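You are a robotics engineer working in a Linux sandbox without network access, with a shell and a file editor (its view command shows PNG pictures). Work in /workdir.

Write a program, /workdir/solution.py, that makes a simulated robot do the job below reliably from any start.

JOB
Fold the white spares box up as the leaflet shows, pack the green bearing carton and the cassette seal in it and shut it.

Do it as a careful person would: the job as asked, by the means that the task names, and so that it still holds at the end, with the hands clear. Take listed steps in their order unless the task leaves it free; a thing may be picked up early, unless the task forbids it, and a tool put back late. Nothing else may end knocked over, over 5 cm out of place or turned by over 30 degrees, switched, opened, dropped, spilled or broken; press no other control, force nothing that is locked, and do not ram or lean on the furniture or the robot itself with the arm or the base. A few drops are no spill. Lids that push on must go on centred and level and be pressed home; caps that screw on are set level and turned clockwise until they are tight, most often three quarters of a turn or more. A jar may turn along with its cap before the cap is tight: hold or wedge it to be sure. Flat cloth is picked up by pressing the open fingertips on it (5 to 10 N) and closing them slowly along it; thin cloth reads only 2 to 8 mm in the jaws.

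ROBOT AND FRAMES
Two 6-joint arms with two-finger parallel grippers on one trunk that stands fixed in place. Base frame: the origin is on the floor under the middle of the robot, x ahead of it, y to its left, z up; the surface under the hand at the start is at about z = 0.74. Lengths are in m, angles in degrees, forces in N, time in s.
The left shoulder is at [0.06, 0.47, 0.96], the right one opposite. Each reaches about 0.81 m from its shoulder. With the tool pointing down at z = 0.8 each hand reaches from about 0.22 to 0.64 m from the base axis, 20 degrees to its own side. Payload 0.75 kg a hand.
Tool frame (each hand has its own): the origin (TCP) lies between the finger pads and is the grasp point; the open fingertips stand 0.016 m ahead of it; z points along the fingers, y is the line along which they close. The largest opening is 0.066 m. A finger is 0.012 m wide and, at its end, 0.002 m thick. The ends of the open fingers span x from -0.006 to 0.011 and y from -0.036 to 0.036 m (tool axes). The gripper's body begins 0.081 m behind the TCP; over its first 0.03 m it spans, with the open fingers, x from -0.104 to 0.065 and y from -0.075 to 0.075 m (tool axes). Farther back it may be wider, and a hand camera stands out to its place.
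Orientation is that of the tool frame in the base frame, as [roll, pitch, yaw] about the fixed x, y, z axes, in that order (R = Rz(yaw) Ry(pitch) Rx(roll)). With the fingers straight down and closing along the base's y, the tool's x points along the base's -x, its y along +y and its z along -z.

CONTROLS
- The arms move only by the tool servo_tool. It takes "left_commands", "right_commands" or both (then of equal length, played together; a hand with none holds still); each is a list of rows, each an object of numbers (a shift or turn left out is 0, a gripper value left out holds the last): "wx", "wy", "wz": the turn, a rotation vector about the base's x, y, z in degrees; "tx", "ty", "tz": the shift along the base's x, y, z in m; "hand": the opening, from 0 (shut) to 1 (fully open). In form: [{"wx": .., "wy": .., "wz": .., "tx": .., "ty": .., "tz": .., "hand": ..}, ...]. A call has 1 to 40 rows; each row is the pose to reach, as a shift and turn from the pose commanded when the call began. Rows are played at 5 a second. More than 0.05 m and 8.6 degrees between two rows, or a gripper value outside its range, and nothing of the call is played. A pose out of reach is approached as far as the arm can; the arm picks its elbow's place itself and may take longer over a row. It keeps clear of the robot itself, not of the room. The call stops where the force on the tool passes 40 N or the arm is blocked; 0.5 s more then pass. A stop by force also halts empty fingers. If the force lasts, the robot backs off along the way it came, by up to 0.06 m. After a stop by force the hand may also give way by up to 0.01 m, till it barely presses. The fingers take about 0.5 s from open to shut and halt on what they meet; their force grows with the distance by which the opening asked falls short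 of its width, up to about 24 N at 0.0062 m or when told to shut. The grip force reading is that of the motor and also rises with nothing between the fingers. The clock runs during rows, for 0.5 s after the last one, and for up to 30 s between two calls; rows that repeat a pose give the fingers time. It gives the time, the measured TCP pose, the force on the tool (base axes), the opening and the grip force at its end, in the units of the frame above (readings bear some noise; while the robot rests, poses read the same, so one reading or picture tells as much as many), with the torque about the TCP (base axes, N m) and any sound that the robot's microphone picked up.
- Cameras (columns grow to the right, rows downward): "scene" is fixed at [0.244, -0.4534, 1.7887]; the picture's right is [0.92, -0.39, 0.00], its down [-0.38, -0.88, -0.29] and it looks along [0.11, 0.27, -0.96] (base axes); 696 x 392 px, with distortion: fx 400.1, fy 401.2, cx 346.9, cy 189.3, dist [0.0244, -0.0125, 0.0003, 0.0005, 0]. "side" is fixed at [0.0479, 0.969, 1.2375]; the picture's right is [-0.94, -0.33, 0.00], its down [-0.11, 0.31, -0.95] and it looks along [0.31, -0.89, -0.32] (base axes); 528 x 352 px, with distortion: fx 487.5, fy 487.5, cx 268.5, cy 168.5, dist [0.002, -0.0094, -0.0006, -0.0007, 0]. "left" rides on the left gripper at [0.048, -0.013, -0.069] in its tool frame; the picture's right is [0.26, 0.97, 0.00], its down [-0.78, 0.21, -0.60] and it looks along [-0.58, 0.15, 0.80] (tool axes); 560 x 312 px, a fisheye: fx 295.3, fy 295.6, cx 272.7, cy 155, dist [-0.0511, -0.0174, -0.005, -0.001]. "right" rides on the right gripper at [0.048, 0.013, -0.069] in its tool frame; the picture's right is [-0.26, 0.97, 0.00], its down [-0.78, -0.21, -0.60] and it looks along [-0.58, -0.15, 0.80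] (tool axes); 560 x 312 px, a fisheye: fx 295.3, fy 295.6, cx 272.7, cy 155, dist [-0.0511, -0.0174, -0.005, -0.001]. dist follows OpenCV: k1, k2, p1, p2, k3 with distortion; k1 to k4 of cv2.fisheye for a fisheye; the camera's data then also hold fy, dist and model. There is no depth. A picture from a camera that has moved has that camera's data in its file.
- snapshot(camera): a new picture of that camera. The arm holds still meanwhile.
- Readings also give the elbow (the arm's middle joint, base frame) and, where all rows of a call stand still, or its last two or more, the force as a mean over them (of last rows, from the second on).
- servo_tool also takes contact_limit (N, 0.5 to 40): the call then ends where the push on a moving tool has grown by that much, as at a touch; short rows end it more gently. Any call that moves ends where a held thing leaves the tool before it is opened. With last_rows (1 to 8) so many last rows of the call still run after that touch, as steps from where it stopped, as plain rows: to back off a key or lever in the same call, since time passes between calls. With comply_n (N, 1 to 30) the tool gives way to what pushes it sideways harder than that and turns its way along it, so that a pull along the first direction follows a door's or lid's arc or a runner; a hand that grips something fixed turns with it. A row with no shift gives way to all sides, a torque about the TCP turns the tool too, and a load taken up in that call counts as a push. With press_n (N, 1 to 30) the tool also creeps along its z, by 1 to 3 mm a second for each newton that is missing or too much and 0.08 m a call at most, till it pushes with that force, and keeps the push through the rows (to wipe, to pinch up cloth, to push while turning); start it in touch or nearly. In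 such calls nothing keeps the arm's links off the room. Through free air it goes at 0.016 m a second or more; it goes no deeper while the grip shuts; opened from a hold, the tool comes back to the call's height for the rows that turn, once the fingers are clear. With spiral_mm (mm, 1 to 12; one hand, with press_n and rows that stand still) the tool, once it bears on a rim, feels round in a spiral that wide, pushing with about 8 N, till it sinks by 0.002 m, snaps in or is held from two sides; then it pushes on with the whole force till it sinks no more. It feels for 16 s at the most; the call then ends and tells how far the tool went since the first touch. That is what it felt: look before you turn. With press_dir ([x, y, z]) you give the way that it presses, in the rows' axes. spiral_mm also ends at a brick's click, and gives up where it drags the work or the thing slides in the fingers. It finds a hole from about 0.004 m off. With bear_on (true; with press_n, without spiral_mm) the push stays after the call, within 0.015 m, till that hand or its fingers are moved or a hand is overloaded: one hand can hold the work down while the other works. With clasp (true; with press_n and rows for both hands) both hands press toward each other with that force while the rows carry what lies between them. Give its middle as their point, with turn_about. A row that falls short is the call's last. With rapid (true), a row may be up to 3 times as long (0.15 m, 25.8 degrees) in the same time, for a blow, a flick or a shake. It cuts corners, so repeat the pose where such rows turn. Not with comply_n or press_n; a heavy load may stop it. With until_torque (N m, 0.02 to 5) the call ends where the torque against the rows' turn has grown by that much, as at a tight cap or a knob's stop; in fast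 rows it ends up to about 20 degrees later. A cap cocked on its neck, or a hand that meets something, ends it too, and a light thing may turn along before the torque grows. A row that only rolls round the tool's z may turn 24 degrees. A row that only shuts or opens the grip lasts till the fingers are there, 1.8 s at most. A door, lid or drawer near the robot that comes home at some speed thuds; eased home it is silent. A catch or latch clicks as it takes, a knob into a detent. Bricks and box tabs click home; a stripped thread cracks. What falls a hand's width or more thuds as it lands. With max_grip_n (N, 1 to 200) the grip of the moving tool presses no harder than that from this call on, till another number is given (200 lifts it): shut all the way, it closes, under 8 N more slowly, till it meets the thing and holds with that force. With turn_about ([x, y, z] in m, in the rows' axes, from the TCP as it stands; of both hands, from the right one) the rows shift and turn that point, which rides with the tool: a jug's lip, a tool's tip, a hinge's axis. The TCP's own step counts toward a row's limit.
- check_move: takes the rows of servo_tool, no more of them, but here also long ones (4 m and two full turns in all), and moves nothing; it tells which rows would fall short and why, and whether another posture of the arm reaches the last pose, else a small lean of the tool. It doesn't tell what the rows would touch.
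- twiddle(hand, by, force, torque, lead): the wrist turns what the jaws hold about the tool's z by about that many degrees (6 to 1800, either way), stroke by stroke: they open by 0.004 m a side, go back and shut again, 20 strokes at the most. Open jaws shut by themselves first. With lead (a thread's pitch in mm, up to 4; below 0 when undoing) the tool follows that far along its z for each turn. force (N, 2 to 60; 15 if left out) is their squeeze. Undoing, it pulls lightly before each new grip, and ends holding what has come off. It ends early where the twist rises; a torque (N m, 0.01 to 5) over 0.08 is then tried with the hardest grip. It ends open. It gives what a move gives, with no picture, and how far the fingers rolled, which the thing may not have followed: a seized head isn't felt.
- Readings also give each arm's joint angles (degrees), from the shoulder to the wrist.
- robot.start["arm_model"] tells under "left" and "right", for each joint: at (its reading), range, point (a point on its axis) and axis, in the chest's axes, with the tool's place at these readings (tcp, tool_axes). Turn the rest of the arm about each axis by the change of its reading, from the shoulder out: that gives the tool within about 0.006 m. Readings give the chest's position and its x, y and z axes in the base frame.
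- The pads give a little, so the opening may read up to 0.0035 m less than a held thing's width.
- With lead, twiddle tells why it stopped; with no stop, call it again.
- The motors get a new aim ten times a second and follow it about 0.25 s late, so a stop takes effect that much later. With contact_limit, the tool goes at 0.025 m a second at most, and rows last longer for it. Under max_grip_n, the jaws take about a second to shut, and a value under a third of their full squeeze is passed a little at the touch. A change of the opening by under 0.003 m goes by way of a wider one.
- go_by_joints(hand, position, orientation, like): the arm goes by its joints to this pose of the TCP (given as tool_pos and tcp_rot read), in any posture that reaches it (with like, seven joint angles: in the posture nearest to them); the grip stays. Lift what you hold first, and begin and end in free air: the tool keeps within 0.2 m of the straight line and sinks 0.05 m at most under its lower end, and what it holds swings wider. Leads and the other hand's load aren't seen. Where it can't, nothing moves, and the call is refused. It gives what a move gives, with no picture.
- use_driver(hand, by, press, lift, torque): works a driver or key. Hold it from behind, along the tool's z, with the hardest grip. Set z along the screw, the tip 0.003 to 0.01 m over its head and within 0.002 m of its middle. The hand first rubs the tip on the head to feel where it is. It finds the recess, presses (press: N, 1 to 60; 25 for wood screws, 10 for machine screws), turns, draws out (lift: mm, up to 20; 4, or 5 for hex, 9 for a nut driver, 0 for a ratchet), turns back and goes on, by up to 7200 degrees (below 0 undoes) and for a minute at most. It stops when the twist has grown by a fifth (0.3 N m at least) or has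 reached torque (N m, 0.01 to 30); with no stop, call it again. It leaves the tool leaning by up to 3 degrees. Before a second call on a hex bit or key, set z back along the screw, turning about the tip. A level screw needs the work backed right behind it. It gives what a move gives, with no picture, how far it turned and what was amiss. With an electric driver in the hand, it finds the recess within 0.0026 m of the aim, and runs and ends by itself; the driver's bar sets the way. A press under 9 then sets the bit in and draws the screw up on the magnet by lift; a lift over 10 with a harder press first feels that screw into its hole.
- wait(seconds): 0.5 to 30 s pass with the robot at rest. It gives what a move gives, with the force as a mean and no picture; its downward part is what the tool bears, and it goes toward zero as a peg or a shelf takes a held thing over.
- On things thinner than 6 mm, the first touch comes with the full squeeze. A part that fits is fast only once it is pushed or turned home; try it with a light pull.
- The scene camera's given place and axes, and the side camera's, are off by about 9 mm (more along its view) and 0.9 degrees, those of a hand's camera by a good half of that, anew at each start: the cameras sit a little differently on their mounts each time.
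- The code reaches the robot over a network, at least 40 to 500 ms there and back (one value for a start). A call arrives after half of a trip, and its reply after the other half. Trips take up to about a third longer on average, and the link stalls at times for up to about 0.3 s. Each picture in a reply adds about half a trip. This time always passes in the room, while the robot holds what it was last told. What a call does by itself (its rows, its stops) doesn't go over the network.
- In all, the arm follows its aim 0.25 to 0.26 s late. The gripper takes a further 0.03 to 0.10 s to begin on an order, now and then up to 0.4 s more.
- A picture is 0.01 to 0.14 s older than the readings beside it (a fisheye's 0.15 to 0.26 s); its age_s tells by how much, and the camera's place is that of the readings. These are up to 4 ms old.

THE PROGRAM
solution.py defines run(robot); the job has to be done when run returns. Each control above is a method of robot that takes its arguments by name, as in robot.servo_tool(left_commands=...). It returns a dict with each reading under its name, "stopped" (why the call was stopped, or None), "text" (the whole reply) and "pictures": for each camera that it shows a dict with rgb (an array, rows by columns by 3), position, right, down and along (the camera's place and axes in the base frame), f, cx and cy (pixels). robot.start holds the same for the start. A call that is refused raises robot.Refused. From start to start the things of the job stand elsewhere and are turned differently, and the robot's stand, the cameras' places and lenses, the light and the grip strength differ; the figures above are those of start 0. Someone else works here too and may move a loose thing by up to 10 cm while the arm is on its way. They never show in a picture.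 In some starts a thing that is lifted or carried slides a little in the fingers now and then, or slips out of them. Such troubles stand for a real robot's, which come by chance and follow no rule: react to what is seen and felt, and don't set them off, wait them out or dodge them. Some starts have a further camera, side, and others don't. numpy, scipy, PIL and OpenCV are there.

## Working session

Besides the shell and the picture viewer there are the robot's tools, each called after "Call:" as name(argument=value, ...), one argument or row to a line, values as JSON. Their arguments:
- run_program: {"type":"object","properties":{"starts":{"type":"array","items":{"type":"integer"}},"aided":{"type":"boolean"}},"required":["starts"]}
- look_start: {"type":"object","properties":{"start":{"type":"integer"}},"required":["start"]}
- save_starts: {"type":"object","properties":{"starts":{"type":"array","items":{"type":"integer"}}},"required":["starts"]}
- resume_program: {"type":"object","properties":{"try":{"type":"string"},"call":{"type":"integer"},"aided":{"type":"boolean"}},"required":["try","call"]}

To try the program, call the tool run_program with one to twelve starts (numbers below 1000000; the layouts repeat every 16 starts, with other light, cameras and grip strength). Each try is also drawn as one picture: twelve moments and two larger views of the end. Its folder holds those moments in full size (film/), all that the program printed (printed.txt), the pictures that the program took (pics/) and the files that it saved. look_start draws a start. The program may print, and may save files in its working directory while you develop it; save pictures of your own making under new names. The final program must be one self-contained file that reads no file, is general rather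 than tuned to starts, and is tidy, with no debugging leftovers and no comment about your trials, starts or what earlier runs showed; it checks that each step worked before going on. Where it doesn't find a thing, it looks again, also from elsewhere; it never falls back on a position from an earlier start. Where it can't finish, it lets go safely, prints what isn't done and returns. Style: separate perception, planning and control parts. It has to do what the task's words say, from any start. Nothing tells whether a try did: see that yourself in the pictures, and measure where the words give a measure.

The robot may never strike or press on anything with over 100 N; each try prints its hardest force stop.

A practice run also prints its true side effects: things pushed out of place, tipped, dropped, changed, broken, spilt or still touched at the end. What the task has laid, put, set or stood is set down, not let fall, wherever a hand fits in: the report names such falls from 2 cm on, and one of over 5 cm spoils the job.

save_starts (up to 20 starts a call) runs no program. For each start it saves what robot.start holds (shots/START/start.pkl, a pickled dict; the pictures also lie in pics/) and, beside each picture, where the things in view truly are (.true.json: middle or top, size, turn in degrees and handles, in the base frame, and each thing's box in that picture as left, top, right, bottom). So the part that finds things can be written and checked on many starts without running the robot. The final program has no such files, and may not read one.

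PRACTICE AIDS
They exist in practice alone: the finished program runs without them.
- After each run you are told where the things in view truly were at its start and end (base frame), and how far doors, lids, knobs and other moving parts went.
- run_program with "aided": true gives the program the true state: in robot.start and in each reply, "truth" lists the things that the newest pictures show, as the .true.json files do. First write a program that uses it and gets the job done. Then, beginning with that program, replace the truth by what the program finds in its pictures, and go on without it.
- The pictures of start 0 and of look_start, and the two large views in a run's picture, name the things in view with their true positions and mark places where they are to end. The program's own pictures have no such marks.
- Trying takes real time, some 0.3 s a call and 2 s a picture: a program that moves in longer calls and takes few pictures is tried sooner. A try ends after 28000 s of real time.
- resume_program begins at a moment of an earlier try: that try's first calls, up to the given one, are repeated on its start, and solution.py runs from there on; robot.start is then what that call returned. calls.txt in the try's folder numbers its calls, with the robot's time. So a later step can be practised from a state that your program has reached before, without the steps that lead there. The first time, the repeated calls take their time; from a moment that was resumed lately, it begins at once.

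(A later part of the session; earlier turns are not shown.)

```bash
cd /workdir; cat dev/c_percept.py
```

```text
# ======================================================================================
# Perception: one filter holds the box's place and folds, and the errors of arms and cameras
# ======================================================================================

FAST = 0.1
PLACE = [0, 1, 5]
# What an edge of the card looks like: a brown cut face, a bright or a warm face before the table, a scored line.
RIDGE, BRIGHT, WARM, GROOVE = range(4)


def profiles(image, pixels, normal, offsets):
    spots = pixels[:, None] + normal[:, None] * offsets[None, :, None]
    return map_coordinates(image, [spots[..., 1], spots[..., 0]], order=1, mode="constant", cval=np.nan)


def peaks(score, offsets):
    """Offset and height of the best inner peak in each row; height 0 where there is none."""
    with np.errstate(invalid="ignore"):
        inner = (score[:, 1:-1] >= score[:, :-2]) & (score[:, 1:-1] >= score[:, 2:])
    k = np.where(inner, score[:, 1:-1], 0).argmax(1)
    row = np.arange(len(score))
    a, b, c = (np.nan_to_num(score[row, k + i]) for i in range(3))
    fine = np.clip((a - c) / (2 * (a - 2 * b + c) - 1e-9), -0.5, 0.5)
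    return offsets[k + 1] + fine * (offsets[1] - offsets[0]), np.where(inner[row, k], b, 0)


def strength(camera, pixels, normal, mark, reach):
    """Offsets across each edge, and how clearly its mark shows there (1: beyond doubt)."""
    far, near = (10, 4) if camera.fisheye else (5, 3)
    offsets = np.arange(-np.ceil(2 * reach) - 10, np.ceil(2 * reach) + 11) / 2
    score = np.zeros((len(mark), len(offsets) - 20))
    for kind in range(4):
        rows = mark == kind
        line = profiles(camera.warm if kind in (RIDGE, WARM) else camera.light, pixels[rows], normal[rows], offsets)

        def at(step):
            return line[:, 10 + step:len(offsets) - 10 + step]

        score[rows] = ((at(0) - np.maximum(at(-far), at(far))) / (0.10 if camera.fisheye else 0.04) if kind == RIDGE else
                       (at(-2) - at(2)) / 0.17 if kind == BRIGHT else
                       (at(-near) - at(near)) / 0.035 if kind == WARM else
                       (np.minimum(at(-6), at(6)) - at(0)) / 0.045)
    return offsets[10:-10], score


def share(edges, crease=None):
    """Of the edge points that should show, all or those that turn with a crease, the share that do."""
    index, agree = edges
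    agree = agree if crease is None else agree[F_MOVED_BY[crease][index]]
    return agree.sum() / (len(agree) + 2)


def top_view(camera, image, z, cell=0.004):
    """A picture redrawn on the level plane at height z, with the x and y of its rows and columns."""
    xs, ys = np.arange(0.1, 0.9, cell), np.arange(-0.85, 0.6, cell)
    pixels = camera.project(np.stack([*np.meshgrid(xs, ys, indexing="ij"), np.full((len(xs), len(ys)), z)], -1))
    return map_coordinates(image, [pixels[..., 1], pixels[..., 0]], order=1, cval=np.nan), xs, ys


def find_table_edge(camera):
    """The x of the table's near edge: where the dark gap before it ends."""
    top, xs, ys = top_view(camera, camera.light, TABLE_Z)
    level = np.array([np.nanmedian(np.r_[row[(ys > -0.7) & (ys < 0.35)], 0]) for row in top])
    rise = np.minimum(level[4:], np.percentile(level[(xs > 0.4) & (xs < 0.65)], 20)) - level[:-4]
    return xs[2:-2][np.argmax(rise * (xs[2:-2] > 0.21) * (xs[2:-2] < 0.42))]


def find_tray(camera):
    """Middle, heading and half sizes of the blue tray, or None."""
    top, xs, ys = top_view(camera, camera.tints[..., 2] - camera.tints[..., 1], TABLE_Z + 0.008)
    blue = (np.nan_to_num(top) > 0.35) & (xs < 0.78)[:, None] & (ys > -0.4)
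    count, labels, stats, _ = cv2.connectedComponentsWithStats(blue.astype(np.uint8))
    if count < 2 or stats[1:, 4].max() < 200:
        return None
    rows, columns = np.nonzero(labels == 1 + stats[1:, 4].argmax())
    middle, size, heading = cv2.minAreaRect(np.c_[xs[rows], ys[columns]].astype(np.float32))
    return np.array([*middle, TABLE_Z]), heading, np.array([size[0] / 2 + 0.003, size[1] / 2 + 0.003, 0.013])


class Item:
    """A thing to be packed: a square or a ring-shaped prism of one colour, lying flat."""

    FOOT = TABLE_Z + 0.0035

    def __init__(self, name, size, height, square):
        self.name, self.size, self.height, self.square = name, size, height, square
        self.place, self.handled = None, False
        turns = np.arange(45, 360, 90) * RAD if square else np.arange(0, 360, 15) * RAD
        self.outline = np.c_[np.cos(turns), np.sin(turns), 0 * turns] * size / 2 * (2 ** 0.5 if square else 1)

    def block(self):
        return np.array([*self.place[:2], self.FOOT]), self.place[2], np.array([self.size / 2, self.size / 2, self.height])

    def likeness(self, camera):
        """For each pixel: 1 where it has the item's colour, -1 where it cannot be the item, between where it may."""
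        red, _, blue = np.moveaxis(camera.tints, 2, 0)
        bright = np.clip((camera.light - np.nanmedian(camera.light)) / 0.3, -1, 1)
        green, brown = np.minimum(-red - 0.08, -blue - 0.02) / 0.06, (red - 0.08 - 0.06 * np.maximum(bright, 0)) / 0.08
        own, other = np.clip([green, brown] if self.square else [brown, green], 0, 1)
        other = np.maximum(other, np.clip((blue - 0.3) / 0.2, 0, 1))
        grey = 0.3 * bright if self.square else -0.4 - 0.6 * bright
        return np.nan_to_num(own + (1 - own) * (grey * (1 - other) - other))

    def cover(self, camera, place, corner, shape, grow=1.0):
        """The item's silhouette in a window of the picture."""
        def filled(scale, levels):
            points = np.vstack([scale * self.outline @ rot_z(place[2]).T + [*place[:2], self.FOOT + z] for z in levels])
            hull = cv2.convexHull((16 * (camera.project(points) - corner)).astype(np.int32))
            return cv2.fillConvexPoly(np.zeros(shape, np.uint8), hull, 255, cv2.LINE_AA, 4) / 255

        mask = filled(grow, (0, self.height))
        return mask if self.square or grow > 1 else mask * (1 - filled(0.66, [0]) * filled(0.66, [self.height]))

    def find(self, camera, limits, within=np.inf):
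        """Look for the item in a picture, between the corners `limits` and no farther than `within` from its last
        place; say whether it shows."""
        like, best = self.likeness(camera), (0.35, None)
        blobs = cv2.morphologyEx((like > 0.5).astype(np.uint8), cv2.MORPH_OPEN, np.ones((4, 4) if camera.fisheye else (2, 2)))
        count, _, stats, middles = cv2.connectedComponentsWithStats(blobs)
        for k in 1 + np.argsort(-stats[1:, 4])[:40]:
            spot = camera.on_plane(middles[k:k + 1], self.FOOT + self.height)[0]
            span = self.size * camera.focal[0] / np.linalg.norm(spot - camera.place)
            if not ((limits[0] < spot[:2]) & (spot[:2] < limits[1])).all() or not 0.03 < stats[k, 4] / span ** 2 < 1.6:
                continue
            if self.place is not None and np.linalg.norm(spot[:2] - self.place[:2]) > within:
                continue
            corner = np.maximum(middles[k] - 1.5 * span, 0).astype(int)
            window = like[corner[1]:corner[1] + int(3 * span), corner[0]:corner[0] + int(3 * span)]

            def match(place):
                return (self.cover(camera, place, corner, window.shape) * window).sum()

            moves = np.array([move for move in product((0, -1, 1), (0, -1, 1), (0, -1, 1) if self.square else (0,))])
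            place = np.array([*spot[:2], 0.0])
            for step, twist in ((0.012, 30), (0.008, 20), (0.005, 10), (0.003, 6), (0.002, 4), (0.001, 2), (0.0006, 1)):
                place = max(place + moves * [step, step, twist], key=match)
            inside, around = (self.cover(camera, place, corner, window.shape, grow) for grow in (1.0, 1.5))
            stray = ((window > 0.5) * (around - inside)).sum()
            shown = (cv2.dilate(window, np.ones((3, 3))) * inside).sum()
            best = max(best, ((shown - stray) / inside.sum(), place), key=lambda entry: entry[0])
        self.quality = best[0]
        if best[1] is not None:
            self.place = best[1]
        return best[1] is not None


class Tracker:
    """An iterated Kalman filter on picture edges. Lengths in m, angles in degrees."""

    def __init__(self, arms):
        self.arms, self.casts = arms, {}
        blocks = [("box", [1, 1, 3e-4, 0.05, 0.05, 90]), ("scene", [0.008] * 2 + [0.012] + [0.7] * 3),
                  ("scene jitter", [3e-4] * 3 + [0.01] * 3)] + [(name, [0.3]) for name in CREASES]
        for hand in HANDS:
            blocks += [(hand + " joints", [0.8, 0.8, 0.8, 2.5, 2.5, 2.5]), (hand + " tool", [0.002] * 3),
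                       (hand + " mount", [0.005] * 3 + [0.4] * 3), (hand + " local", [0.0012] * 3 + [0.2] * 3)]
        ends = np.cumsum([len(sigma) for _, sigma in blocks])
        self.at = {name: np.arange(end - len(sigma), end) for (name, sigma), end in zip(blocks, ends)}
        self.sigma = np.concatenate([sigma for _, sigma in blocks])
        self.reset()

    def reset(self):
        self.x, self.P = np.zeros(len(self.sigma)), np.diag(self.sigma ** 2)
        self.x[2] = TABLE_Z + CARD / 2
        self.seen_from = {hand: (np.zeros(3), np.eye(3)) for hand in HANDS}
        self.table_edge = 0.0

    def __getitem__(self, name):
        return self.x[self.at[name]]

    def angle(self, crease):
        return float(self[crease][0])

    def spread(self, name):
        return np.sqrt(np.diag(self.P)[self.at[name]])

    def forget(self, index, value, sigma):
        self.x[index] = value
        self.P[index, :] = self.P[:, index] = 0
        self.P[index, index] = np.square(sigma)

    def expect(self, crease, angle, sigma):
        self.forget(self.at[crease], angle, sigma)

    def lively(self):
        """The creases that are folded and not held fast."""
        return [name for name in CREASES if abs(self.angle(name)) > 8 and self.spread(name)[0] > FAST]

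    def loosen(self, shift, twist, bend=0.0):
        """The box may have slid, and its folded creases may have crept."""
        folded = [self.at[name][0] for name in self.lively()]
        self.P[PLACE, PLACE] += np.square([shift, shift, twist])
        self.P[folded, folded] += bend ** 2

    def box_frame(self):
        x = self["box"]
        return from_rotvec([x[3], x[4], 0]) @ rot_z(x[5]), x[:3]

    def frames(self, **changed):
        return panel_frames({**{name: self.angle(name) for name in CREASES}, **changed}, *self.box_frame())

    # ---- arms and cameras

    def kinship(self, hand, tcp, R):
        """How much of the error found in the hand's last picture holds at this pose."""
        tcp0, R0 = self.seen_from[hand]
        return np.exp(-np.linalg.norm(tcp - tcp0) / 0.25 - np.linalg.norm(R - R0) / 2.5)

    def tool_pose(self, hand, q):
        tcp, R, _, _ = self.arms[hand].kin.forward(q + self[hand + " joints"])
        local = self[hand + " local"] * self.kinship(hand, *self.arms[hand].kin.forward(q)[:2])
        return tcp + R @ self[hand + " tool"] + local[:3], from_rotvec(local[3:]) @ R

    def tip_pose(self, hand, q):
        tcp, R = self.tool_pose(hand, q)
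        return tcp + R[:, 2] * TIP_AHEAD, R

    def joints_for(self, hand, tip, R):
        kin, local = self.arms[hand].kin, np.zeros(6)
        for _ in range(2):
            plain = from_rotvec(-local[3:]) @ R
            tcp = tip - R[:, 2] * TIP_AHEAD - local[:3] - plain @ self[hand + " tool"]
            q = kin.inverse(tcp, plain) - self[hand + " joints"]
            local = self[hand + " local"] * self.kinship(hand, *kin.forward(q)[:2])
        return q

    def take_in(self, name, picture):
        """Make a camera of a new picture, and renew the part of its error that is not lasting."""
        camera = Camera(picture)
        camera.name, camera.given = name, (camera.place, camera.axes)
        if name == "scene":
            index, keep = self.at["scene jitter"], 0.0
        else:
            place, axes = camera_mount(name)
            R = camera.axes @ axes.T
            tcp = camera.place - R @ place
            camera.q, camera.width = self.arms[name].kin.inverse(tcp, R), self.arms[name].width
            index, keep = self.at[name + " local"], 0.97 * self.kinship(name, tcp, R)
            self.seen_from[name] = (tcp, R)
        self.x[index] *= keep
        self.P[index, :] *= keep
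        self.P[:, index] *= keep
        self.P[index, index] += (1 - keep ** 2) * self.sigma[index] ** 2
        self.place(camera)
        self.look_at(camera, self.hidden(camera))
        return camera

    def look_at(self, camera, hidden):
        """Work out a picture's brightness and tints, free of its camera's colour cast; NaN where it is hidden."""
        rgb = camera.rgb + 4.0
        tints = np.log(gaussian_filter(rgb, (1.2, 1.2, 0) if camera.fisheye else (0.8, 0.8, 0)))
        tints -= tints[..., 1:2]
        camera.tints = np.where(hidden[..., None], np.nan, tints - self.casts.setdefault(camera.name, np.median(tints[~hidden], 0)))
        camera.warm = camera.tints[..., 0] - camera.tints[..., 2]
        camera.plain = gaussian_filter(np.log(rgb.mean(2)), 0.7)
        camera.light = np.where(hidden, np.nan, camera.plain)

    def place(self, camera):
        """Put a camera where the filter has it; return how its shift and turn follow from the state."""
        A = np.zeros((6, len(self.x)))
        if camera.name == "scene":
            error = self["scene"] + self["scene jitter"]
            camera.place, camera.axes = camera.given[0] + error[:3], from_rotvec(error[3:]) @ camera.given[1]
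            A[:, self.at["scene"]] = A[:, self.at["scene jitter"]] = np.diag([1, 1, 1, RAD, RAD, RAD])
            return A
        hand = camera.name
        (tcp, R), (place, axes), mount = self.tool_pose(hand, camera.q), camera_mount(hand), self[hand + " mount"]
        camera.place, camera.axes = tcp + R @ (place + mount[:3]), R @ from_rotvec(mount[3:]) @ axes
        _, _, points, directions = self.arms[hand].kin.forward(camera.q + self[hand + " joints"])
        A[:, self.at[hand + " joints"]] = RAD * np.c_[np.cross(directions, camera.place - points), directions].T
        A[:3, self.at[hand + " tool"]] = A[:3, self.at[hand + " mount"][:3]] = R
        A[3:, self.at[hand + " mount"][3:]] = RAD * R
        A[:3, self.at[hand + " local"][:3]] = np.eye(3)
        A[:, self.at[hand + " local"][3:]] = RAD * np.c_[np.cross(np.eye(3), camera.place - tcp), np.eye(3)].T
        return A

    def hidden(self, camera):
        """Mask of what the robot covers in a picture, and of a fisheye's dark rim."""
        mask = np.zeros(camera.rgb.shape[:2], np.uint8)
        for hand, arm in self.arms.items():
            if hand == camera.name:
                tcp, R = self.tool_pose(hand, camera.q)
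                for side in (-1, 1):
                    hull = finger_hull(side, camera.width)
                    for k in (0, 4, 8):
                        cloud = hull[k:k + 8, None] + (hull[k:k + 8] - hull[k:k + 8, None]) * 0.5
                        pixels = camera.project(tcp + cloud.reshape(-1, 3) @ R.T)
                        cv2.fillConvexPoly(mask, cv2.convexHull(np.clip(pixels, -2e3, 2e3).astype(np.int32)), 1)
                continue
            tcp, R = self.tool_pose(hand, arm.q)
            joints = arm.kin.forward(arm.q + self[hand + " joints"])[2]
            balls = hand_balls(hand, arm.width)
            balls = [(tcp + R @ b[:3], b[3] + 0.002) for b in balls] + [
                (a + (b - a) * u, 0.04 + 0.03 * near_elbow) for a, b in (joints[1:3], joints[[3, 2]])
                for u, near_elbow in zip(np.linspace(0, 1, 13), np.linspace(0, 1, 13) ** 2)]
            for centre, radius in balls:
                sight = centre - camera.place
                if unit(sight) @ camera.axes[:, 2] > 0.3 and np.linalg.norm(sight) > 1.2 * radius:
                    u = unit(np.cross(sight, camera.axes[:, 1]))
                    a = np.linspace(0, 2 * np.pi, 12)[:, None]
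                    ring = centre + radius * (np.cos(a) * u + np.sin(a) * np.cross(unit(sight), u))
                    cv2.fillConvexPoly(mask, cv2.convexHull(camera.project(ring).astype(np.int32)), 1)
        if camera.fisheye:
            v, u = np.indices(mask.shape)
            mask[np.hypot(u - camera.centre[0], v - camera.centre[1]) > 0.9 * camera.focal[0]] = 1
        return cv2.dilate(mask, np.ones((5, 5) if camera.fisheye else (3, 3), np.uint8)) > 0

    # ---- fitting

    def fit(self, measure, reaches):
        """Update the state by `measure(reach)`: errors and their slopes in units of their scatter, and weights."""
        x0, information = self.x.copy(), np.linalg.inv(self.P)
        for reach in reaches:
            error, H, weight = measure(reach)
            step = np.zeros(len(x0))
            for _ in range(4):
                w = weight / (1 + (error - H @ step) ** 2) ** 1.5 / 4
                total = information + H.T @ (H * w[:, None])
                step = np.linalg.solve(total, H.T @ (w * error) - information @ (self.x - x0))
            self.x = self.x + step
        self.P = np.linalg.inv(total)
        return (np.abs(error - H @ step) < 2) & (weight > 0)

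    def fit_fingers(self, camera):
        """Find where the hand's camera sits by the outline of the open fingers; return the share that fits."""
        hand, rows = camera.name, []
        for s in (-1, 1):
            for a, b, n in (((4.8, -0.3, 16), (-4.8, -0.3, 16), 6), ((-4.8, -0.3, 16), (-15.6, 2.7, -14), 14),
                            ((4.8, 1.9, 16), (10.9, 14.9, -14), 14)):
                a, b, inside = (np.array([x, s * (500 * camera.width + y), z]) / 1000 for x, y, z in (a, b, (0, 5, 0)))
                rows += [(a + (b - a) * u, unit(b - a), unit(a + (b - a) * u - inside))
                         for u in (np.arange(n) + 1.2) / (n + 1.4)]
        edge = [np.array(column) for column in zip(*rows)]

        def outline():
            self.place(camera)
            tcp, R = self.tool_pose(hand, camera.q)
            points = tcp + edge[0] @ R.T
            return (R, points, *camera.normals(points, edge[1] @ R.T, edge[2] @ R.T))

        def measure(reach):
            R, points, pixels, normal = outline()
            offsets = np.arange(-reach - 1.5, reach + 1.6, 0.5)
            light = np.exp(profiles(camera.plain, pixels, normal, offsets))
            error, height = peaks((light[:, 4:] - light[:, :-4]) / light[:, :-4] ** 0.5, offsets[2:-2])
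            slope, H = -camera.gradient(points, normal), np.zeros((len(points), len(self.x)))
            H[:, self.at[hand + " mount"]] = np.c_[slope @ R, RAD * np.cross(points - camera.place, slope) @ R]
            return error / max(0.6, reach / 4), H / max(0.6, reach / 4), 1.0 * (height > 1.5)

        _, _, pixels, normal = outline()
        shifts = np.mgrid[-40:41:2, -40:41:2].reshape(2, -1).T
        dark = np.minimum(camera.plain, np.percentile(camera.plain, 8) + 0.9)
        spots = [(pixels + k * normal + shifts[:, None]).round().astype(int) for k in (5, -5)]
        outer, inner = (dark[s[..., 1].clip(0, len(dark) - 1), s[..., 0]] for s in spots)
        shift = shifts[(outer - inner).sum(1).argmax()]
        x0, information = self.x.copy(), np.linalg.inv(self.P)
        index = self.at[hand + " mount"][:3]
        slide = -(camera.axes[:, :2] @ (shift / camera.focal) * 0.095) @ self.tool_pose(hand, camera.q)[1]
        self.x[index] += slide
        self.P[index, index] += 0.004 ** 2
        share = self.fit(measure, (12, 8, 5, 3, 2)).mean()
        if share < 0.6:
            self.x, self.P = x0, np.linalg.inv(information)
        return share

    def features(self, camera, frames):
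        """The points on the card's edges that a picture should show, and the mark that each should make."""
        Rs, ts = (np.array([frame[i] for frame in frames.values()]) for i in (0, 1))
        points, tangents, outward = (np.einsum("nij,nj->ni", Rs[F_PANEL], a) for a in (F_POINT, F_TANGENT, F_NORMAL))
        points, face, parent = points + ts[F_PANEL], Rs[F_PANEL, :, 2], Rs[F_PARENT, :, 2]
        distance = np.linalg.norm(points - camera.place, axis=1)
        sight, scale = (points - camera.place) / distance[:, None], camera.focal[0] / distance
        facing = -(face * sight).sum(1)
        ridge = F_CUT & (-(outward * sight).sum(1) * CARD * scale > (1.0 if camera.fisheye else 0.55))
        flat = ~F_CUT & ((face * parent).sum(1) > 0.985)
        bent = ~F_CUT & ~flat
        outward[bent] = unit(0.2 * outward[bent] - face[bent] - parent[bent])
        points += np.where(bent[:, None], outward, face * (np.sign(facing) * ~ridge)[:, None]) * CARD / 2
        pixels, normal = camera.normals(points, tangents, outward)
        seen = (pixels > 3).all(1) & (pixels < np.array(camera.light.shape[::-1]) - 4).all(1) & (sight @ camera.axes[:, 2] > 0.4)
        seen &= (ridge | bent | (np.abs(facing) > 0.15)) & (np.abs((tangents * sight).sum(1)) < 0.85)
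        k = np.nonzero(seen)[0]
        if not len(k):
            return k, points[k], pixels[k], normal[k], k
        reach, hit = first_hit(frames, camera.place, sight[k])
        beside = camera.rays(pixels[k] + np.clip(0.003 * scale[k], 2.5, 8)[:, None] * normal[k])
        before_table = np.isinf(first_hit(frames, camera.place, beside)[0])
        on_table = camera.place[0] + beside[:, 0] * (TABLE_Z - camera.place[2]) / beside[:, 2] > self.table_edge
        lit = ~bent[k] & (face[k, 2] * np.sign(facing[k]) > 0.7)
        mark = np.select([ridge[k], flat[k], before_table & lit, before_table & on_table], [RIDGE, GROOVE, BRIGHT, WARM], -1)
        keep = (mark >= 0) & ((reach > distance[k] - 0.006) | (hit == F_PANEL[k]))
        k = k[keep]
        return k, points[k], pixels[k], normal[k], mark[keep]

    def in_pixels(self, camera, length):
        """About how many pixels a length on the box takes up."""
        distance = np.linalg.norm(self["box"][:3] - camera.place)
        return length * camera.focal[0] / (min(distance, 0.2) if camera.fisheye else distance)

    def measure_box(self, camera, reach, chosen):
        """Find each edge within `reach` of where it should be."""
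        A, frames = self.place(camera), self.frames()
        index, points, pixels, normal, mark = self.features(camera, frames)
        span = max(self.in_pixels(camera, reach), 2.5)
        offsets, score = strength(camera, pixels, normal, mark, span + 0.5)
        error, height = peaks(score * np.exp(-0.5 * (offsets / span) ** 2), offsets)
        slope = camera.gradient(points, normal)
        H = -np.c_[slope, np.cross(points - camera.place, slope)] @ A
        H[:, :6] += np.c_[slope, RAD * np.cross(points - self["box"][:3], slope)]
        for name in CREASES:
            R, t = frames[name]
            lever = np.cross(points - R @ PANELS[name].pivot - t, slope) @ (R @ PANELS[name].axis)
            H[:, self.at[name][0]] = RAD * lever * F_MOVED_BY[name][index]
        weight = np.clip(1.5 * height - 0.5, 0, 1) * np.array([1, 1, 0.5, 0.5 * (reach < 0.006)])[mark]
        clear, scatter = ~np.isnan(score[:, len(offsets) // 2]) & chosen[index], max(0.6, span / 4)
        camera.marks = index[clear], pixels[clear], mark[clear]
        return error[clear] / scatter, H[clear] / scatter, weight[clear]

    def fit_box(self, cameras, reach, without=()):
        """Fit the box to pictures; return the edge points that should show, and which of them do."""
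        chosen = ~np.any([F_MOVED_BY[name] for name in without] + [F_PANEL < 0], 0)

        def measure(reach):
            return map(np.concatenate, zip(*[self.measure_box(camera, reach, chosen) for camera in cameras]))

        agree = self.fit(measure, [r for r in np.geomspace(0.04, 0.004, 9) if r <= reach] + [0.003, 0.003])
        for camera in cameras:
            self.place(camera)
        index, mark = (np.concatenate([camera.marks[i] for camera in cameras]) for i in (0, 2))
        self.agree = agree
        return index[mark != GROOVE], agree[mark != GROOVE]

    def score(self, cameras, slack, **angles):
        """The evidence for a shape of the box: edges that show count for it, edges that are missing against it."""
        frames, total = self.frames(**angles), 0.0
        for camera in cameras:
            _, _, pixels, normal, mark = self.features(camera, frames)
            span = self.in_pixels(camera, slack)
            offsets, score = strength(camera, *(a[mark != GROOVE] for a in (pixels, normal, mark)), span)
            shown = (np.clip(score, 0, 1) * (1 - 0.4 * (offsets / (span + 0.5)) ** 2)).max(1)
            total += np.nansum(shown - 0.45)
        return total

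    def trial(self, cameras, reach, guess, without=()):
        """Fit from a guess {index in the state: value}; return score, state and edges, and change nothing."""
        kept = self.x.copy(), self.P.copy()
        self.x[list(guess)] = list(guess.values())
        edges = self.fit_box(cameras, reach, without)
        result = (self.score(cameras, 0.002), self.x, self.P, edges)
        self.x, self.P = kept
        for camera in cameras:
            self.place(camera)
        return result

    def search_table(self, camera, turns):
        """The place on the table where the box's silhouette, turned by one of `turns`, fits the scene picture best."""
        (light, xs, ys), warm = top_view(camera, camera.light, TABLE_Z), top_view(camera, camera.warm, TABLE_Z)[0]
        table = (xs > self.table_edge)[:, None] & (xs < 0.7)[:, None] & (ys > -0.7) & (ys < 0.3)
        card = (np.clip((light - np.nanpercentile(light[table], 35)) / 0.4, 0, 1) +
                np.clip((warm - np.nanpercentile(warm[table], 35)) / 0.04, 0, 1) * (xs > self.table_edge)[:, None])
        card, best = np.nan_to_num(card - 0.9).astype(np.float32), (-np.inf,)
        middle, frames, cell = self["box"][:3], self.frames(), xs[1] - xs[0]
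        for twist in turns:
            shape = np.zeros((241, 241), np.uint8)
            for name, (R, t) in frames.items():
                corners = (PANELS[name].outline @ R.T + t - middle) @ rot_z(twist).T + middle - camera.place
                shadow = camera.place + corners * ((TABLE_Z - camera.place[2]) / corners[:, 2:]) - middle
                cv2.fillConvexPoly(shape, (shadow[:, 1::-1] / cell + 120).round().astype(np.int32), 1)
            inner, outer = (change(shape, np.ones((9, 9), np.uint8)) for change in (cv2.erode, cv2.dilate))
            pattern = 2.0 * shape - 0.8 * inner - outer
            score = cv2.filter2D(card, -1, pattern.astype(np.float32), borderType=cv2.BORDER_CONSTANT)[xs < 0.64]
            i, j = np.unravel_index(score.argmax(), score.shape)
            best = max(best, (score[i, j], xs[i], ys[j], wrap(self["box"][5] + twist)))
        return np.array(best[1:])

    def find_blank(self, camera):
        """Find the table's edge and the flat blank in the scene picture; return the share of its edges that show."""
        self.table_edge = find_table_edge(camera)
        self.x[PLACE] = 0.43, -0.15, 0
        self.forget(PLACE, self.search_table(camera, np.arange(-180, 180, 3)), [0.1, 0.1, 20])
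        return share(self.fit_box([camera], 0.02))

    def search_folds(self, cameras, doubts):
        """The likeliest few sets of angles for the creases in `doubts`."""
        random, names = np.random.default_rng(0), list(doubts)
        low, intended, high = np.array(list(doubts.values()), float).T
        kept = [[self.angle(name) for name in names], intended]
        for slack, count, part in ((0.009, 18, 0.0), (0.006, 10, 0.15), (0.004, 8, 0.06)):
            shape = (count * len(names), len(names))
            samples = np.array(kept)[random.integers(len(kept), size=shape[0])]
            fresh = samples + random.normal(0, part * (high - low), shape) if part else np.where(
                random.random(shape) < 0.3 * (len(names) > 1), samples, random.uniform(low, high, shape))
            samples = np.r_[kept, np.clip(fresh, low, high)]
            scores = [self.score(cameras, slack, **dict(zip(names, sample))) for sample in samples]
            kept = samples[np.argsort(scores)[::-1][:4]]
        return [{self.at[name][0]: angle for name, angle in zip(names, sample)} for sample in kept[:3]]

    def estimate(self, cameras, doubts):
        """Find the box, and the creases in `doubts` {crease: (least, intended, most)}, in pictures, the scene's
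        first; return the edges as `fit_box` does."""
        def best_of(results):
            return max(results, key=lambda result: result[0])

        for name, (least, _, most) in doubts.items():
            self.expect(name, self.angle(name), (most - least) / 10)
        placed = self.trial(cameras[:1], 0.017, {}, doubts)
        if share(placed[3]) < 0.65:
            guess = dict(zip(PLACE, self.search_table(cameras[0], np.arange(-48, 49, 3))))
            placed = best_of([placed, self.trial(cameras[:1], 0.013, guess, doubts)])
        self.x[PLACE] = placed[1][PLACE]
        best = self.trial(cameras, 0.013 if doubts else 0.008, {})
        if doubts and min(share(best[3], name) for name in doubts) < 0.75:
            best = best_of([best] + [self.trial(cameras, 0.008, guess) for guess in self.search_folds(cameras, doubts)])
        self.x, self.P = best[1:3]
        for camera in cameras:
            self.place(camera)
        return self.recheck(cameras, best[3])

    def recheck(self, cameras, edges):
        """Where a folded crease fits badly, see whether another angle fits much better."""
        for name in self.lively():
            if share(edges, name) < 0.55:
                angles = self.angle(name) + np.arange(-21, 22, 3)
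                scores = [self.score(cameras, 0.003, **{name: angle}) for angle in angles]
                if max(scores) > scores[7] + 10:
                    self.expect(name, angles[np.argmax(scores)], 3)
                    edges = self.fit_box(cameras, 0.006)
        return edges
```

```bash
cd /workdir; cat dev/b_box.py; cat tmp/lg.sh; ls runs | tail -15
```

```text
# ======================================================================================
# The box: panels and creases. Box frame: origin in the middle of the floor panel, x to the far
# side wall, y to the double front wall, z up from the middle of the card.
# ======================================================================================

CARD = 0.0027


class Panel:
    """A convex piece of the blank (mm), hinged to its parent along the first side of its outline."""

    def __init__(self, parent, pivot, axis, outline):
        self.parent = parent
        self.pivot = np.array([*pivot, 0.0]) / 1000
        self.axis = np.array([*axis, 0.0])
        self.outline = np.c_[np.array(outline) / 1000, np.zeros(len(outline))]
        self.sides = np.roll(self.outline, -1, 0) - self.outline
        normals = unit(np.cross(self.sides, EZ))
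        self.normals = normals * np.sign(((self.outline - self.outline.mean(0)) * normals).sum(1))[:, None]
        self.limits = (self.normals * self.outline).sum(1)


def make_panels():
    def band(parent, y0, y1, half0, half1, sense):
        return Panel(parent, (0, y0), (sense, 0), [(-half0, y0), (half0, y0), (half1, y1), (-half1, y1)])

    panels = {"floor": band(None, -101.5, 101.5, 96.5, 96.5, 1),
              "front": band("floor", 101.5, 152, 97, 97, 1),
              "rim": band("front", 152, 158, 94, 94, 1),
              "inner": band("rim", 158, 205.5, 94, 91.5, 1),
              "back": band("floor", -101.5, -152, 96.5, 96.5, -1),
              "lid": band("back", -152, -344, 92, 92, -1),
              "flap": band("lid", -344, -387, 86, 76, -1)}
    for s, side in ((1, "far"), (-1, "near")):
        def mirrored(points):
            return [(s * x, y) for x, y in points]
        panels[side] = Panel("floor", (s * 96.5, 0), (0, -s),
                             mirrored([(96.5, -98), (96.5, 98), (146.5, 98), (146.5, -98)]))
        for e, end in ((1, "front"), (-1, "back")):
            ear = [(99.5, 98), (144.5, 98), (144.5, 135), (135, 157), (99.5, 157)]
            panels[f"{side} {end} ear"] = Panel(side, (0, e * 98), (e, 0), mirrored([(x, e * y) for x, y in ear]))
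        wing = [(92, -338), (92, -160), (103, -163), (114, -171), (125, -186), (134, -206), (134, -323)]
        panels[f"{side} wing"] = Panel("lid", (s * 92, 0), (0, -s), mirrored(wing))
    return panels


PANELS = make_panels()
CREASES = [name for name in PANELS if name != "floor"]


def panel_frames(angles, R=np.eye(3), t=np.zeros(3)):
    """For each panel the rotation and shift that take it from the flat blank to its folded place."""
    frames = {"floor": (R, t)}
    for name in CREASES:
        panel = PANELS[name]
        R0, t0 = frames[panel.parent]
        fold = turn(panel.axis, angles.get(name, 0.0))
        frames[name] = (R0 @ fold, t0 + R0 @ (panel.pivot - fold @ panel.pivot))
    return frames


def first_hit(frames, origin, directions):
    """Distance along each ray to the nearest panel (inf where there is none), and that panel's number."""
    nearest, which = np.full(len(directions), np.inf), np.full(len(directions), -1)
    for number, (name, (R, t)) in enumerate(frames.items()):
        o, d = (origin - t) @ R, directions @ R
        reach = -o[2] / np.where(np.abs(d[:, 2]) < 1e-9, 1e-9, d[:, 2])
        spot = o + d * reach[:, None]
        hit = (reach > 0) & (reach < nearest) & (spot @ PANELS[name].normals.T <= PANELS[name].limits).all(1)
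        nearest[hit], which[hit] = reach[hit], number
    return nearest, which


def make_features():
    """Points on the blank's edges, creases and slots: panel, its parent, cut or not, place, direction, normal."""
    rows = []

    def add(name, kind, start, side, normal):
        length = np.linalg.norm(side)
        for u in np.arange(0.004, length - 0.002, 0.005):
            rows.append((name, kind, start + side * u / length, side / length, normal))

    for name in CREASES:
        panel = PANELS[name]
        for i, (start, side, normal) in enumerate(zip(panel.outline, panel.sides, panel.normals)):
            carries_child = i == 2 and name in ("front", "rim", "back") or name == "lid" or (
                name in ("far", "near") and i != 2)
            if i == 0 or not carries_child:
                add(name, "crease" if i == 0 else "cut", start, side, normal)
    for s in (-1, 1):
        add("floor", "slot", np.array([s * 0.035, 0.094, 0]), EX * s * 0.036, EY)
    names, kinds, points, tangents, normals = map(np.array, zip(*rows))
    tabs = (names == "inner") & (normals[:, 1] > 0.9) & (np.abs(np.abs(points[:, 0]) - 0.053) < 0.017)
    points[tabs, 1] += 0.0025
    own, parents = (np.array([list(PANELS).index(name) for name in column])
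                    for column in (names, [PANELS[name].parent or name for name in names]))
    return own, parents, kinds == "cut", points, tangents, normals


F_PANEL, F_PARENT, F_CUT, F_POINT, F_TANGENT, F_NORMAL = make_features()


def carried_by(crease):
    """Names of the panels that turn with a crease."""
    names = [crease]
    for name in CREASES:
        if PANELS[name].parent in names:
            names.append(name)
    return names


F_MOVED_BY = {name: np.isin(np.array(list(PANELS))[F_PANEL], carried_by(name)) for name in CREASES}


#!/bin/bash
# lg.sh run from to [width]
sed -e 's/  */ /g' -e 's/ mv |//' -e 's/the force on the tool.*//' -e 's/\[ /[/g' -e 's/ [0-9.]*s$//' /workdir/runs/$1/log.txt | awk "/^== $2 /{f=1} /^== $3 /{f=0} f" | cut -c1-${4:-170}
057_start11
058_start11
059_start11
060_start32
060_start33
060_start35
060_start36
060_start37
060_start39
060_start40
060_start41
060_start42
060_start44
060_start45
060_start46
```

```bash
cd /workdir; for s in 33 41 36; do echo "### $s"; tmp/lg.sh 060_start$s 17 99 200 | head -42; done
```

```text
### 33
== 17 shut the lid: call 533 t=1505.20
 front_stop left room 3 tilt 24 to -90 br 0 tip [0. 132. 30.] flap:3(b4) joints:13(b0) (0.0s)
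 536 est s0.86/306 l0.62/58 box [337.6 -125.5 19.7] err [-1.4 -3.5 -0.3] front=83~1.2T89 rim=82~0.0T87 inner=97~0.0T92 nw=94~0.8T89
 539 l [1 132 29] e[1.4 -0.3 -0.5] F[-4 8 3] w60 [339 -122 741 20 0]
 542 est s0.86/271 r0.48/33 box [338. -127.1 19.7] err [-2. -4.1 -0.3] front=82~1.2T89 back=44~2.2T38 lid=14~2.5T19 nw=94~0.7T89
 548 r [1 -92 56] e[0.6 -4.1 -0.5] F[7 -1 -3] w52 back=90 fbe=90 lid=52 nbe=90 [340 -124 741 20 0]
 554 est s0.49/174 l0.89/55 box [337.5 -124.4 19.5] err [-0.5 -4.4 -0.5] front=82~1.2T89 lid=55~1.1(0.50)T53 nbe=85~1.5T90 nw=94~0.9T89
 560 l [0 58 165] e[-0.2 1.6 -3.9] F[-2 3 1] w58 | r [0 -87 57] e[0.3 3.6 0.4] F[-3 -2 3] w52 flap=55 lid=54 [338 -119 741 20 0]
 561 l [0 73 122] e[-0.3 -0.3 1.2] F[7 -11 1] w58 | r [0 -87 57] e[0.1 4.5 0.6] F[-2 -1 1] w52 flap=64 lid=65 [338 -119 741 20 0]
 562 l [0 72 103] e[-0. -0.5 1. ] F[3 -6 -2] w48 | r [-1 -83 58] e[-0.5 7.9 1.4] F[-4 -3 2] w52 flap=84 lid=70 [338 -120 741 20 0]
 563 l [0 69 92] e[0.2 -0.6 0.8] F[6 -7 -3] w42 | r [1 -82 59] e[1.1 8.7 2.4] F[0 -3 0] w52 flap=106 lid=74 [338 -118 742 20 0]
 564 l [0 71 80] e[0.1 -0.5 1.2] F[4 -4 -2] w42 | r [1 -82 59] e[1.2 8.7 2.4] F[0 -5 0] w52 lid=78 [338 -118 742 20 0]
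 565 l [0 75 68] e[-0.1 1.4 1.1] F[0 0 3] w44 | r [1 -82 59] e[1.2 8.9 2.4] F[0 -4 0] w52 flap=98 lid=82 [338 -118 742 20 0]
 566 l [0 82 67] e[0. 1.6 -2. ] F[-5 8 2] w47 | r [0 -85 58] e[0.4 5.8 0.7] F[-4 -2 1] w52 back=87 flap=91 lid=86 [338 -118 741 20 0]
 567 l [-1 89 61] e[-1.4 2.2 -0.3] F[6 -12 -3] w60 | r [1 -85 58] e[0.6 5.7 0.8] F[-4 0 2] w52 [337 -118 741 20 0]
 568 l [-1 89 40] e[-0.9 2.2 -3.6] F[2 -2 6] w60 | r [1 -85 58] e[0.8 5.7 0.9] F[-4 -1 0] w52 flap=86 lid=94 [337 -118 741 20 0]
 570 l [-1 90 39] e[-0.8 2.8 -5. ] F[2 -5 8] w60 [337 -118 741 20 0]
 576 est s0.75/262 box [336.8 -120.9 20.5] err [-0.2 -2.9 0.5] back=79~2.5(0.65)T88 lid=81~3.1(0.65) flap=50~7.4(0.92)
 576 bearing carton by scene: False q0.35 [0.358 -0.1345 33. ] true ([0.354, -0.125, 0.753], 125.0)
 576 cassette seal by scene: False q0.35 [0.3014 -0.084 0. ] true ([0.299, -0.078, 0.751], 5.0)
 578 est s0.75/260 r0.66/59 box [336.6 -120.5 20.5] err [-0.4 -2.5 0.5] back=79~2.2(0.65)T88 lid=80~2.9(0.65) flap=50~7.4(0.83)
 580 est s0.75/260 r0.67/93 box [336.5 -120.3 20.5] err [-0.5 -2.3 0.5] back=80~2.0(0.65)T88 lid=79~2.5(0.66) flap=51~6.5(0.72)
 choose side_grip right failed -12
 option 9 [-11. 4.] worst q [45. 31. 121. 58. 25. 64.] tip [-102. -20. 20.] lid:-11(b8) block0:-7(b15)
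 option 4 [-11. 4.] worst q [46. 31. 121. 57. 25. -114.] tip [-102. -20. 20.] lid:-11(b3) block0:-7(b14)
setback: the right hand finds no posture with enough room
 582 est s0.75/263 box [336.6 -121.1 20.4] err [-0.4 -3.1 0.4] back=80~2.3T88
 582 bearing carton by scene: False q0.35 [0.358 -0.1345 33. ] true ([0.354, -0.125, 0.753], 125.0)
 582 cassette seal by scene: False q0.35 [0.3014 -0.084 0. ] true ([0.299, -0.078, 0.751], 5.0)
 585 est s0.69/225 l0.65/68 box [336.6 -121.8 20.3] err [-0.4 -3.8 0.3] front=83~1.5T89 back=80~1.5T88 lid=79~1.7T94 flap=50~3.8T85 nw=94~3.0T88
 588 l [0 132 31] e[-0.2 -0.4 1.4] F[-3 7 4] w60 [338 -119 741 20 0]
 591 est s0.68/221 r0.62/60 box [337.5 -122.8 20.4] err [-0.5 -3.8 0.4] front=83~1.4T89 back=80~1.2T88 lid=79~1.4T94 flap=50~3.6T85 fbe=84~1.3T89
 593 r [-1 -85 41] e[-1.4 -2.5 -2.3] F[7 -1 -7] w52 [338 -119 741 20 0]
 599 est s0.53/198 l0.72/60 box [336.2 -122.4 20.3] err [1.2 -10.4 0.3] front=82~0.7T89 lid=56~2.1(0.33)T94 flap=49~3.6T85 fbe=84~1.4T89 nw=94~3.1T88
 601 l [0 60 162] e[-0.6 0.9 -1.8] F[1 -2 2] w58 | r [3 -79 45] e[1.7 4.6 2.1] F[-1 0 -6] w52 [335 -112 741 20 0]
 602 l [2 73 122] e[1.5 -0.3 1.2] F[7 -13 -2] w56 | r [4 -78 46] e[2.4 5.2 3.3] F[2 1 -6] w52 [334 -112 741 20 0]
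 603 l [1 70 106] e[0.7 -2.2 3.8] F[7 -12 -1] w49 | r [3 -74 49] e[1.7 9.6 5.4] F[1 0 -4] w52 [333 -107 741 20 0]
 604 l [0 66 94] e[-0.6 -3.6 2.9] F[6 -10 -4] w42 | r [3 -69 50] e[1.8 14.5 6.7] F[2 1 -6] w52 [331 -102 741 20 0]
 605 l [-1 70 81] e[-1.5 -1.3 1.9] F[5 -7 -2] w42 | r [3 -69 50] e[1.9 14.7 6.9] F[2 -1 -5] w52 [331 -102 741 20 0]
 606 l [-2 73 68] e[-1.8 -0.9 1.3] F[1 -1 2] w44 | r [3 -69 50] e[1.9 14.8 7.1] F[3 0 -4] w52 [331 -102 741 20 0]
 607 l [2 81 66] e[1.8 0.9 -2.7] F[-4 7 1] w48 | r [4 -77 49] e[2.3 6.4 5.7] F[1 1 -3] w52 [331 -102 741 20 0]
 608 l [0 85 63] e[0.1 -1.2 2.1] F[6 -12 -2] w59 | r [4 -77 49] e[2.4 6.4 5.8] F[1 1 -3] w52 [329 -98 741 20 0]
### 41
== 17 shut the lid: call 521 t=1557.50
 lid_swing right room 5 tilt 46 to 90 br 180 tip [0. -199. 27.] table:5(b8) joints:26(b0) (0.0s)
 front_stop left room 1 tilt 24 to -90 br 0 tip [0. 132. 30.] flap:1(b4) joints:11(b0) (0.0s)
 524 est s0.81/292 l0.80/64 box [363.4 -123.9 21.2] err [0.4 4.1 1.2] rim=82~0.0T88 inner=97~0.0T91
 527 l [0 132 33] e[0.4 -0.9 2.7] F[-3 6 3] w60 [363 -129 741 20 0]
 531 est s0.77/261 r0.67/30 box [364.3 -126.3 21.9] err [0.3 3.7 1.9] rim=82~0.0T88 inner=97~0.0T91 flap=66~1.5T55
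 533 r [1 -93 56] e[0.9 -4.8 -0.7] F[7 -3 -2] w52 back=90 fbe=90 lid=49 nbe=90 [364 -130 741 20 0]
 539 est s0.46/134 l0.41/61 box [364.8 -126.8 21.4] err [4.8 -4.8 0.4] rim=82~0.0T88 inner=97~0.0T91 lid=60~1.5(0.32)T46 flap=65~1.5T55
 545 l [1 65 143] e[0.6 0.7 -0.9] F[3 -2 7] w59 | r [1 -81 60] e[0.6 6.6 2.8] F[-1 -1 0] w52 back=82 flap=51 lid=62 [360 -121 741 21 0]
 546 l [1 68 136] e[0.9 -3.2 22. ] F[3 -2 10] w57 | r [2 -83 60] e[1.4 5. 2.8] F[1 -2 -1] w52 flap=50 lid=64 [362 -124 741 21 0]
 547 l [1 70 123] e[0.8 -2.7 21.5] F[1 1 9] w57 | r [4 -87 60] e[3.3 0.2 3. ] F[4 -4 -1] w52 flap=48 lid=68 [364 -129 741 21 0]
 548 l [-5 65 112] e[-4.6 -4.1 21.4] F[0 4 7] w53 | r [5 -91 60] e[4.9 -3.3 3.4] F[2 -9 -1] w53 back=84 fw=90 flap=62 lid=70 [363 -134 741 24 0]
 549 l [-8 68 100] e[-7.8 -3.8 21.3] F[-2 5 9] w53 | r [6 -93 60] e[5.4 -4.9 3.6] F[3 -9 -2] w53 lid=73 [362 -137 741 25 0]
 550 l [-10 75 69] e[-9.7 0.7 2.6] F[-5 8 9] w57 | r [7 -96 60] e[6.6 -8.2 3.5] F[2 -11 1] w53 back=86 flap=47 lid=82 [364 -141 741 25 0]
 551 l [-1 86 62] e[-1.3 5.3 -7. ] F[-9 12 2] w48 | r [9 -102 60] e[8.1 -14. 2.9] F[8 -5 0] w53 flap=-6 lid=89 [372 -144 741 23 0]
 552 l [1 91 57] e[0.9 4.4 -3.7] F[7 -9 -3] w60 | r [6 -92 60] e[5.7 -4.7 3.1] F[6 -2 -2] w52 back=90 flap=2 lid=86 [369 -137 741 22 0]
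 553 l [1 89 48] e[1.1 2.1 4.7] F[-1 6 17] w60 | r [6 -93 60] e[5.6 -5.4 3.1] F[6 -4 -3] w53 back=89 lid=90 [369 -137 741 22 0]
 555 l [1 89 45] e[1.4 1.9 1.7] F[-4 5 13] w60 flap=-30 [369 -137 741 22 0]
 562 est s0.72/191 box [370.9 -133.2 22.5] err [1.9 3.8 1.5] back=81~2.2(0.64)T83 lid=74~3.9(0.64)T62 flap=61~5.7(0.73)
 562 bearing carton by scene: False q0.35 [0.3842 -0.1319 37. ] true ([0.387, -0.146, 0.753], 36.0)
 562 cassette seal by scene: False q0.35 [0.3273 -0.0861 0. ] true ([0.333, -0.099, 0.751], -175.0)
 564 est s0.69/180 r0.88/91 box [371.2 -134.2 22.4] err [2.2 2.8 1.4] back=83~1.4(0.77)T83 lid=56~1.6(0.77)T62 flap=48~4.6(0.67)
 566 est s0.83/204 r0.90/68 box [371.4 -134.6 22.5] err [2.4 2.4 1.5] back=84~1.1(0.94)T83 lid=60~1.4(0.94)T62 flap=10~5.5(0.85)
 front_stop left room 3 tilt 24 to -90 br 0 tip [-0. 132. 30.] flap:3(b10) joints:12(b0) (0.1s)
 570 est s0.83/195 l0.80/51 box [371.4 -134. 22.5] err [2.4 3. 1.5] rim=82~0.0T88 inner=97~0.0T91 flap=10~4.5T-4
 front_stop left room 2 tilt 24 to -90 br 0 tip [0. 132. 30.] flap:2(b10) joints:12(b0) (0.0s)
 573 l [0 132 33] e[0.4 -0.6 3.2] F[-4 7 4] w60 back=82 flap=-4 lid=62 [370 -138 741 21 0]
 576 est s0.77/173 r0.83/60 box [372.3 -135.7 22.6] err [2.3 3.3 1.6] rim=82~0.0T88 inner=97~0.0T91 flap=4~2.6T-4
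 578 r [-2 -88 53] e[-1.9 -0.9 -1.3] F[9 -1 -5] w52 back=85 flap=-6 lid=68 [370 -140 741 21 0]
 583 est s0.82/142 l0.84/63 box [373.9 -139.1 22.4] err [3.9 -1.1 0.4] rim=82~0.0T88 inner=97~0.0T91 lid=61~1.0(0.86)T66 flap=2~2.3T-5
 588 l [0 64 171] e[-0. 0.6 -1.1] F[11 -18 0] w52 | r [2 -83 57] e[1.6 0. 2.2] F[0 -1 -4] w52 flap=-2 [369 -138 741 22 0]
 589 l [-1 74 145] e[-1.3 -0.3 1.4] F[5 -8 -2] w59 | r [2 -82 57] e[2. 1.2 3. ] F[2 0 -3] w52 lid=73 [369 -138 741 22 0]
 590 l [-1 68 105] e[-0.9 -4.6 2.8] F[8 -12 -2] w49 | r [3 -68 61] e[2.5 15. 6.2] F[4 0 -4] w52 lid=81 [364 -125 741 22 0]
 591 l [-1 65 94] e[-1.1 -4.1 2.9] F[7 -10 -4] w41 | r [3 -68 61] e[2.6 15.3 6.5] F[4 0 -4] w52 back=87 lid=84 [364 -125 741 22 0]
 592 l [-1 68 82] e[-0.7 -3.9 2.8] F[6 -8 -5] w41 | r [3 -67 61] e[2.5 15.7 6.4] F[4 1 -4] w52 lid=88 [364 -125 741 22 0]
 593 l [0 69 72] e[0.1 -5. 5. ] F[0 -1 7] w43 | r [3 -67 61] e[2.5 15.9 6.6] F[4 0 -4] w52 flap=-9 lid=92 [364 -125 741 22 0]
 594 l [1 81 66] e[0.8 0.7 -2.4] F[-6 10 1] w47 | r [3 -83 59] e[3.4 0.2 4.7] F[3 0 -2] w52 back=89 flap=-5 lid=90 [363 -123 741 22 0]
 595 l [1 84 67] e[0.6 -2.9 6.1] F[8 -13 1] w59 | r [3 -83 59] e[3.4 0.1 4.8] F[3 0 -2] w52 [362 -121 741 22 0]
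 596 l [1 82 62] e[0.9 -5.6 18.4] F[-1 4 26] w60 | r [4 -83 59] e[3.5 0.2 5. ] F[4 0 -3] w52 flap=-45 lid=93 rim=89 [362 -121 741 22 0]
 598 l [0 82 61] e[0.4 -4.9 17.4] F[-3 3 28] w58 inner=87 rim=92 [363 -122 741 22 0]
 604 est s0.79/210 box [370.6 -130.7 22.9] err [7.6 -9.7 0.9] back=96~2.2(0.93)T84 lid=56~2.4(0.93) flap=17~6.0(0.90)
 604 bearing carton by scene: False q0.35 [0.3842 -0.1319 37. ] true ([0.382, -0.131, 0.753], 37.0)
### 36
== 17 shut the lid: call 515 t=1624.90
 front_stop left room 2 tilt 24 to -90 br 0 tip [0. 132. 30.] flap:2(b10) joints:17(b0) (0.0s)
 518 est s0.83/374 l0.60/89 box [351.9 -142.8 19.2] err [-2.1 -5.8 0.2] front=100~1.1T89 rim=82~0.0T88 inner=97~0.0T91 flap=48~1.2T55
 521 l [0 130 31] e[-0.4 -2. 1. ] F[-4 8 4] w60 [355 -140 741 20 0]
 525 est s0.77/315 r0.51/41 box [353.5 -146.4 19.2] err [-1.5 -5.4 -0.8] front=100~1.0T89 rim=82~0.0T88 inner=97~0.0T91
 527 r [2 -95 57] e[1.6 -6.8 0. ] F[7 -4 -3] w52 back=90 fbe=90 lid=49 nbe=90 [356 -141 741 20 0]
 533 est s0.80/161 l0.50/64 box [351.9 -145.9 18.9] err [-0.1 -9.9 -0.1] front=100~1.1T89 rim=82~0.0T88 inner=97~0.0T92 lid=61~1.5(0.63)T53 flap=48~1.3T55 fbe=83~1.5T90 nbe=85~1.5T90
 535 l [1 67 146] e[1.5 0.9 -4.3] F[0 1 4] w59 | r [2 -83 58] e[-0.3 6. 0.9] F[-3 -2 3] w52 flap=69 lid=56 [352 -135 741 19 0]
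 536 l [2 73 121] e[1.6 -0.3 -0.2] F[8 -14 0] w57 | r [2 -83 58] e[0.1 6.2 0.9] F[0 -1 2] w52 flap=74 lid=64 [352 -135 741 19 0]
 537 l [2 71 104] e[1.8 -1.1 2.5] F[6 -9 -1] w49 | r [3 -82 58] e[0.6 7.7 1.7] F[2 -3 0] w53 flap=92 lid=69 [352 -135 741 19 0]
 538 l [2 68 92] e[1.7 -1. 1. ] F[5 -6 -2] w42 | r [2 -81 59] e[0.6 8.8 2.1] F[2 -4 1] w53 flap=115 lid=73 [352 -135 741 19 0]
 539 l [1 70 80] e[1.5 -1.1 1.4] F[4 -6 -2] w42 | r [2 -81 59] e[0.3 8.8 2.2] F[0 -4 0] w53 flap=117 lid=78 [352 -135 741 20 0]
 540 l [2 73 65] e[1.6 -0.6 -1.4] F[0 2 3] w43 | r [2 -80 59] e[0.3 9.1 2.2] F[0 -4 0] w53 flap=111 lid=82 [352 -135 742 20 0]
 541 l [1 80 68] e[0.6 -0.2 -0.6] F[-4 8 2] w48 | r [1 -84 58] e[-0.5 5.5 1.3] F[0 0 1] w52 back=87 flap=91 lid=85 [351 -136 741 20 0]
 542 l [0 88 61] e[0.3 0.9 -0.2] F[6 -12 -2] w60 | r [1 -84 58] e[-0.5 5.5 1.2] F[1 0 2] w52 lid=87 [351 -135 741 20 0]
 543 l [0 89 42] e[0.5 2.3 -2. ] F[0 -1 4] w60 | r [1 -84 58] e[-0.6 5.5 1.1] F[1 -1 0] w52 flap=86 lid=93 [351 -135 741 20 0]
 545 l [0 91 39] e[0.5 3.4 -4.9] F[1 -3 6] w60 [351 -135 741 20 0]
 552 est s0.82/301 box [352.2 -146.3 19.1] err [1.2 -11.3 -0.9] back=89~0.9(0.75)T88 lid=77~3.8(0.70) flap=93~10.0(0.10)
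 552 bearing carton by scene: False q0.35 [0.3779 -0.1154 29. ] true ([0.372, -0.108, 0.753], 35.0)
 552 cassette seal by scene: False q0.35 [0.3157 -0.1032 0. ] true 
 554 est s0.75/324 r0.69/124 box [352.2 -146.3 19.2] err [1.2 -11.3 -0.8] back=89~1.3(0.64)T88 lid=85~1.4(0.61) flap=98~10.0(0.00)
 556 est s0.84/301 r0.64/117 box [352. -146.3 19.2] err [1. -11.3 -0.8] back=88~1.2(0.69)T88 lid=91~1.2(0.66) flap=100~10.0(0.86)
The box is folded, packed and shut.
END call 557 t 1753.8 {'front': 91, 'rim': 82, 'inner': 97, 'back': 88, 'lid': 91, 'flap': 100, 'far': 89, 'ffe': 90, 'fbe': 83, 'fw': 82, 'near': 89, 'nfe': 90, 'nbe': 85, 'nw': 90}
```

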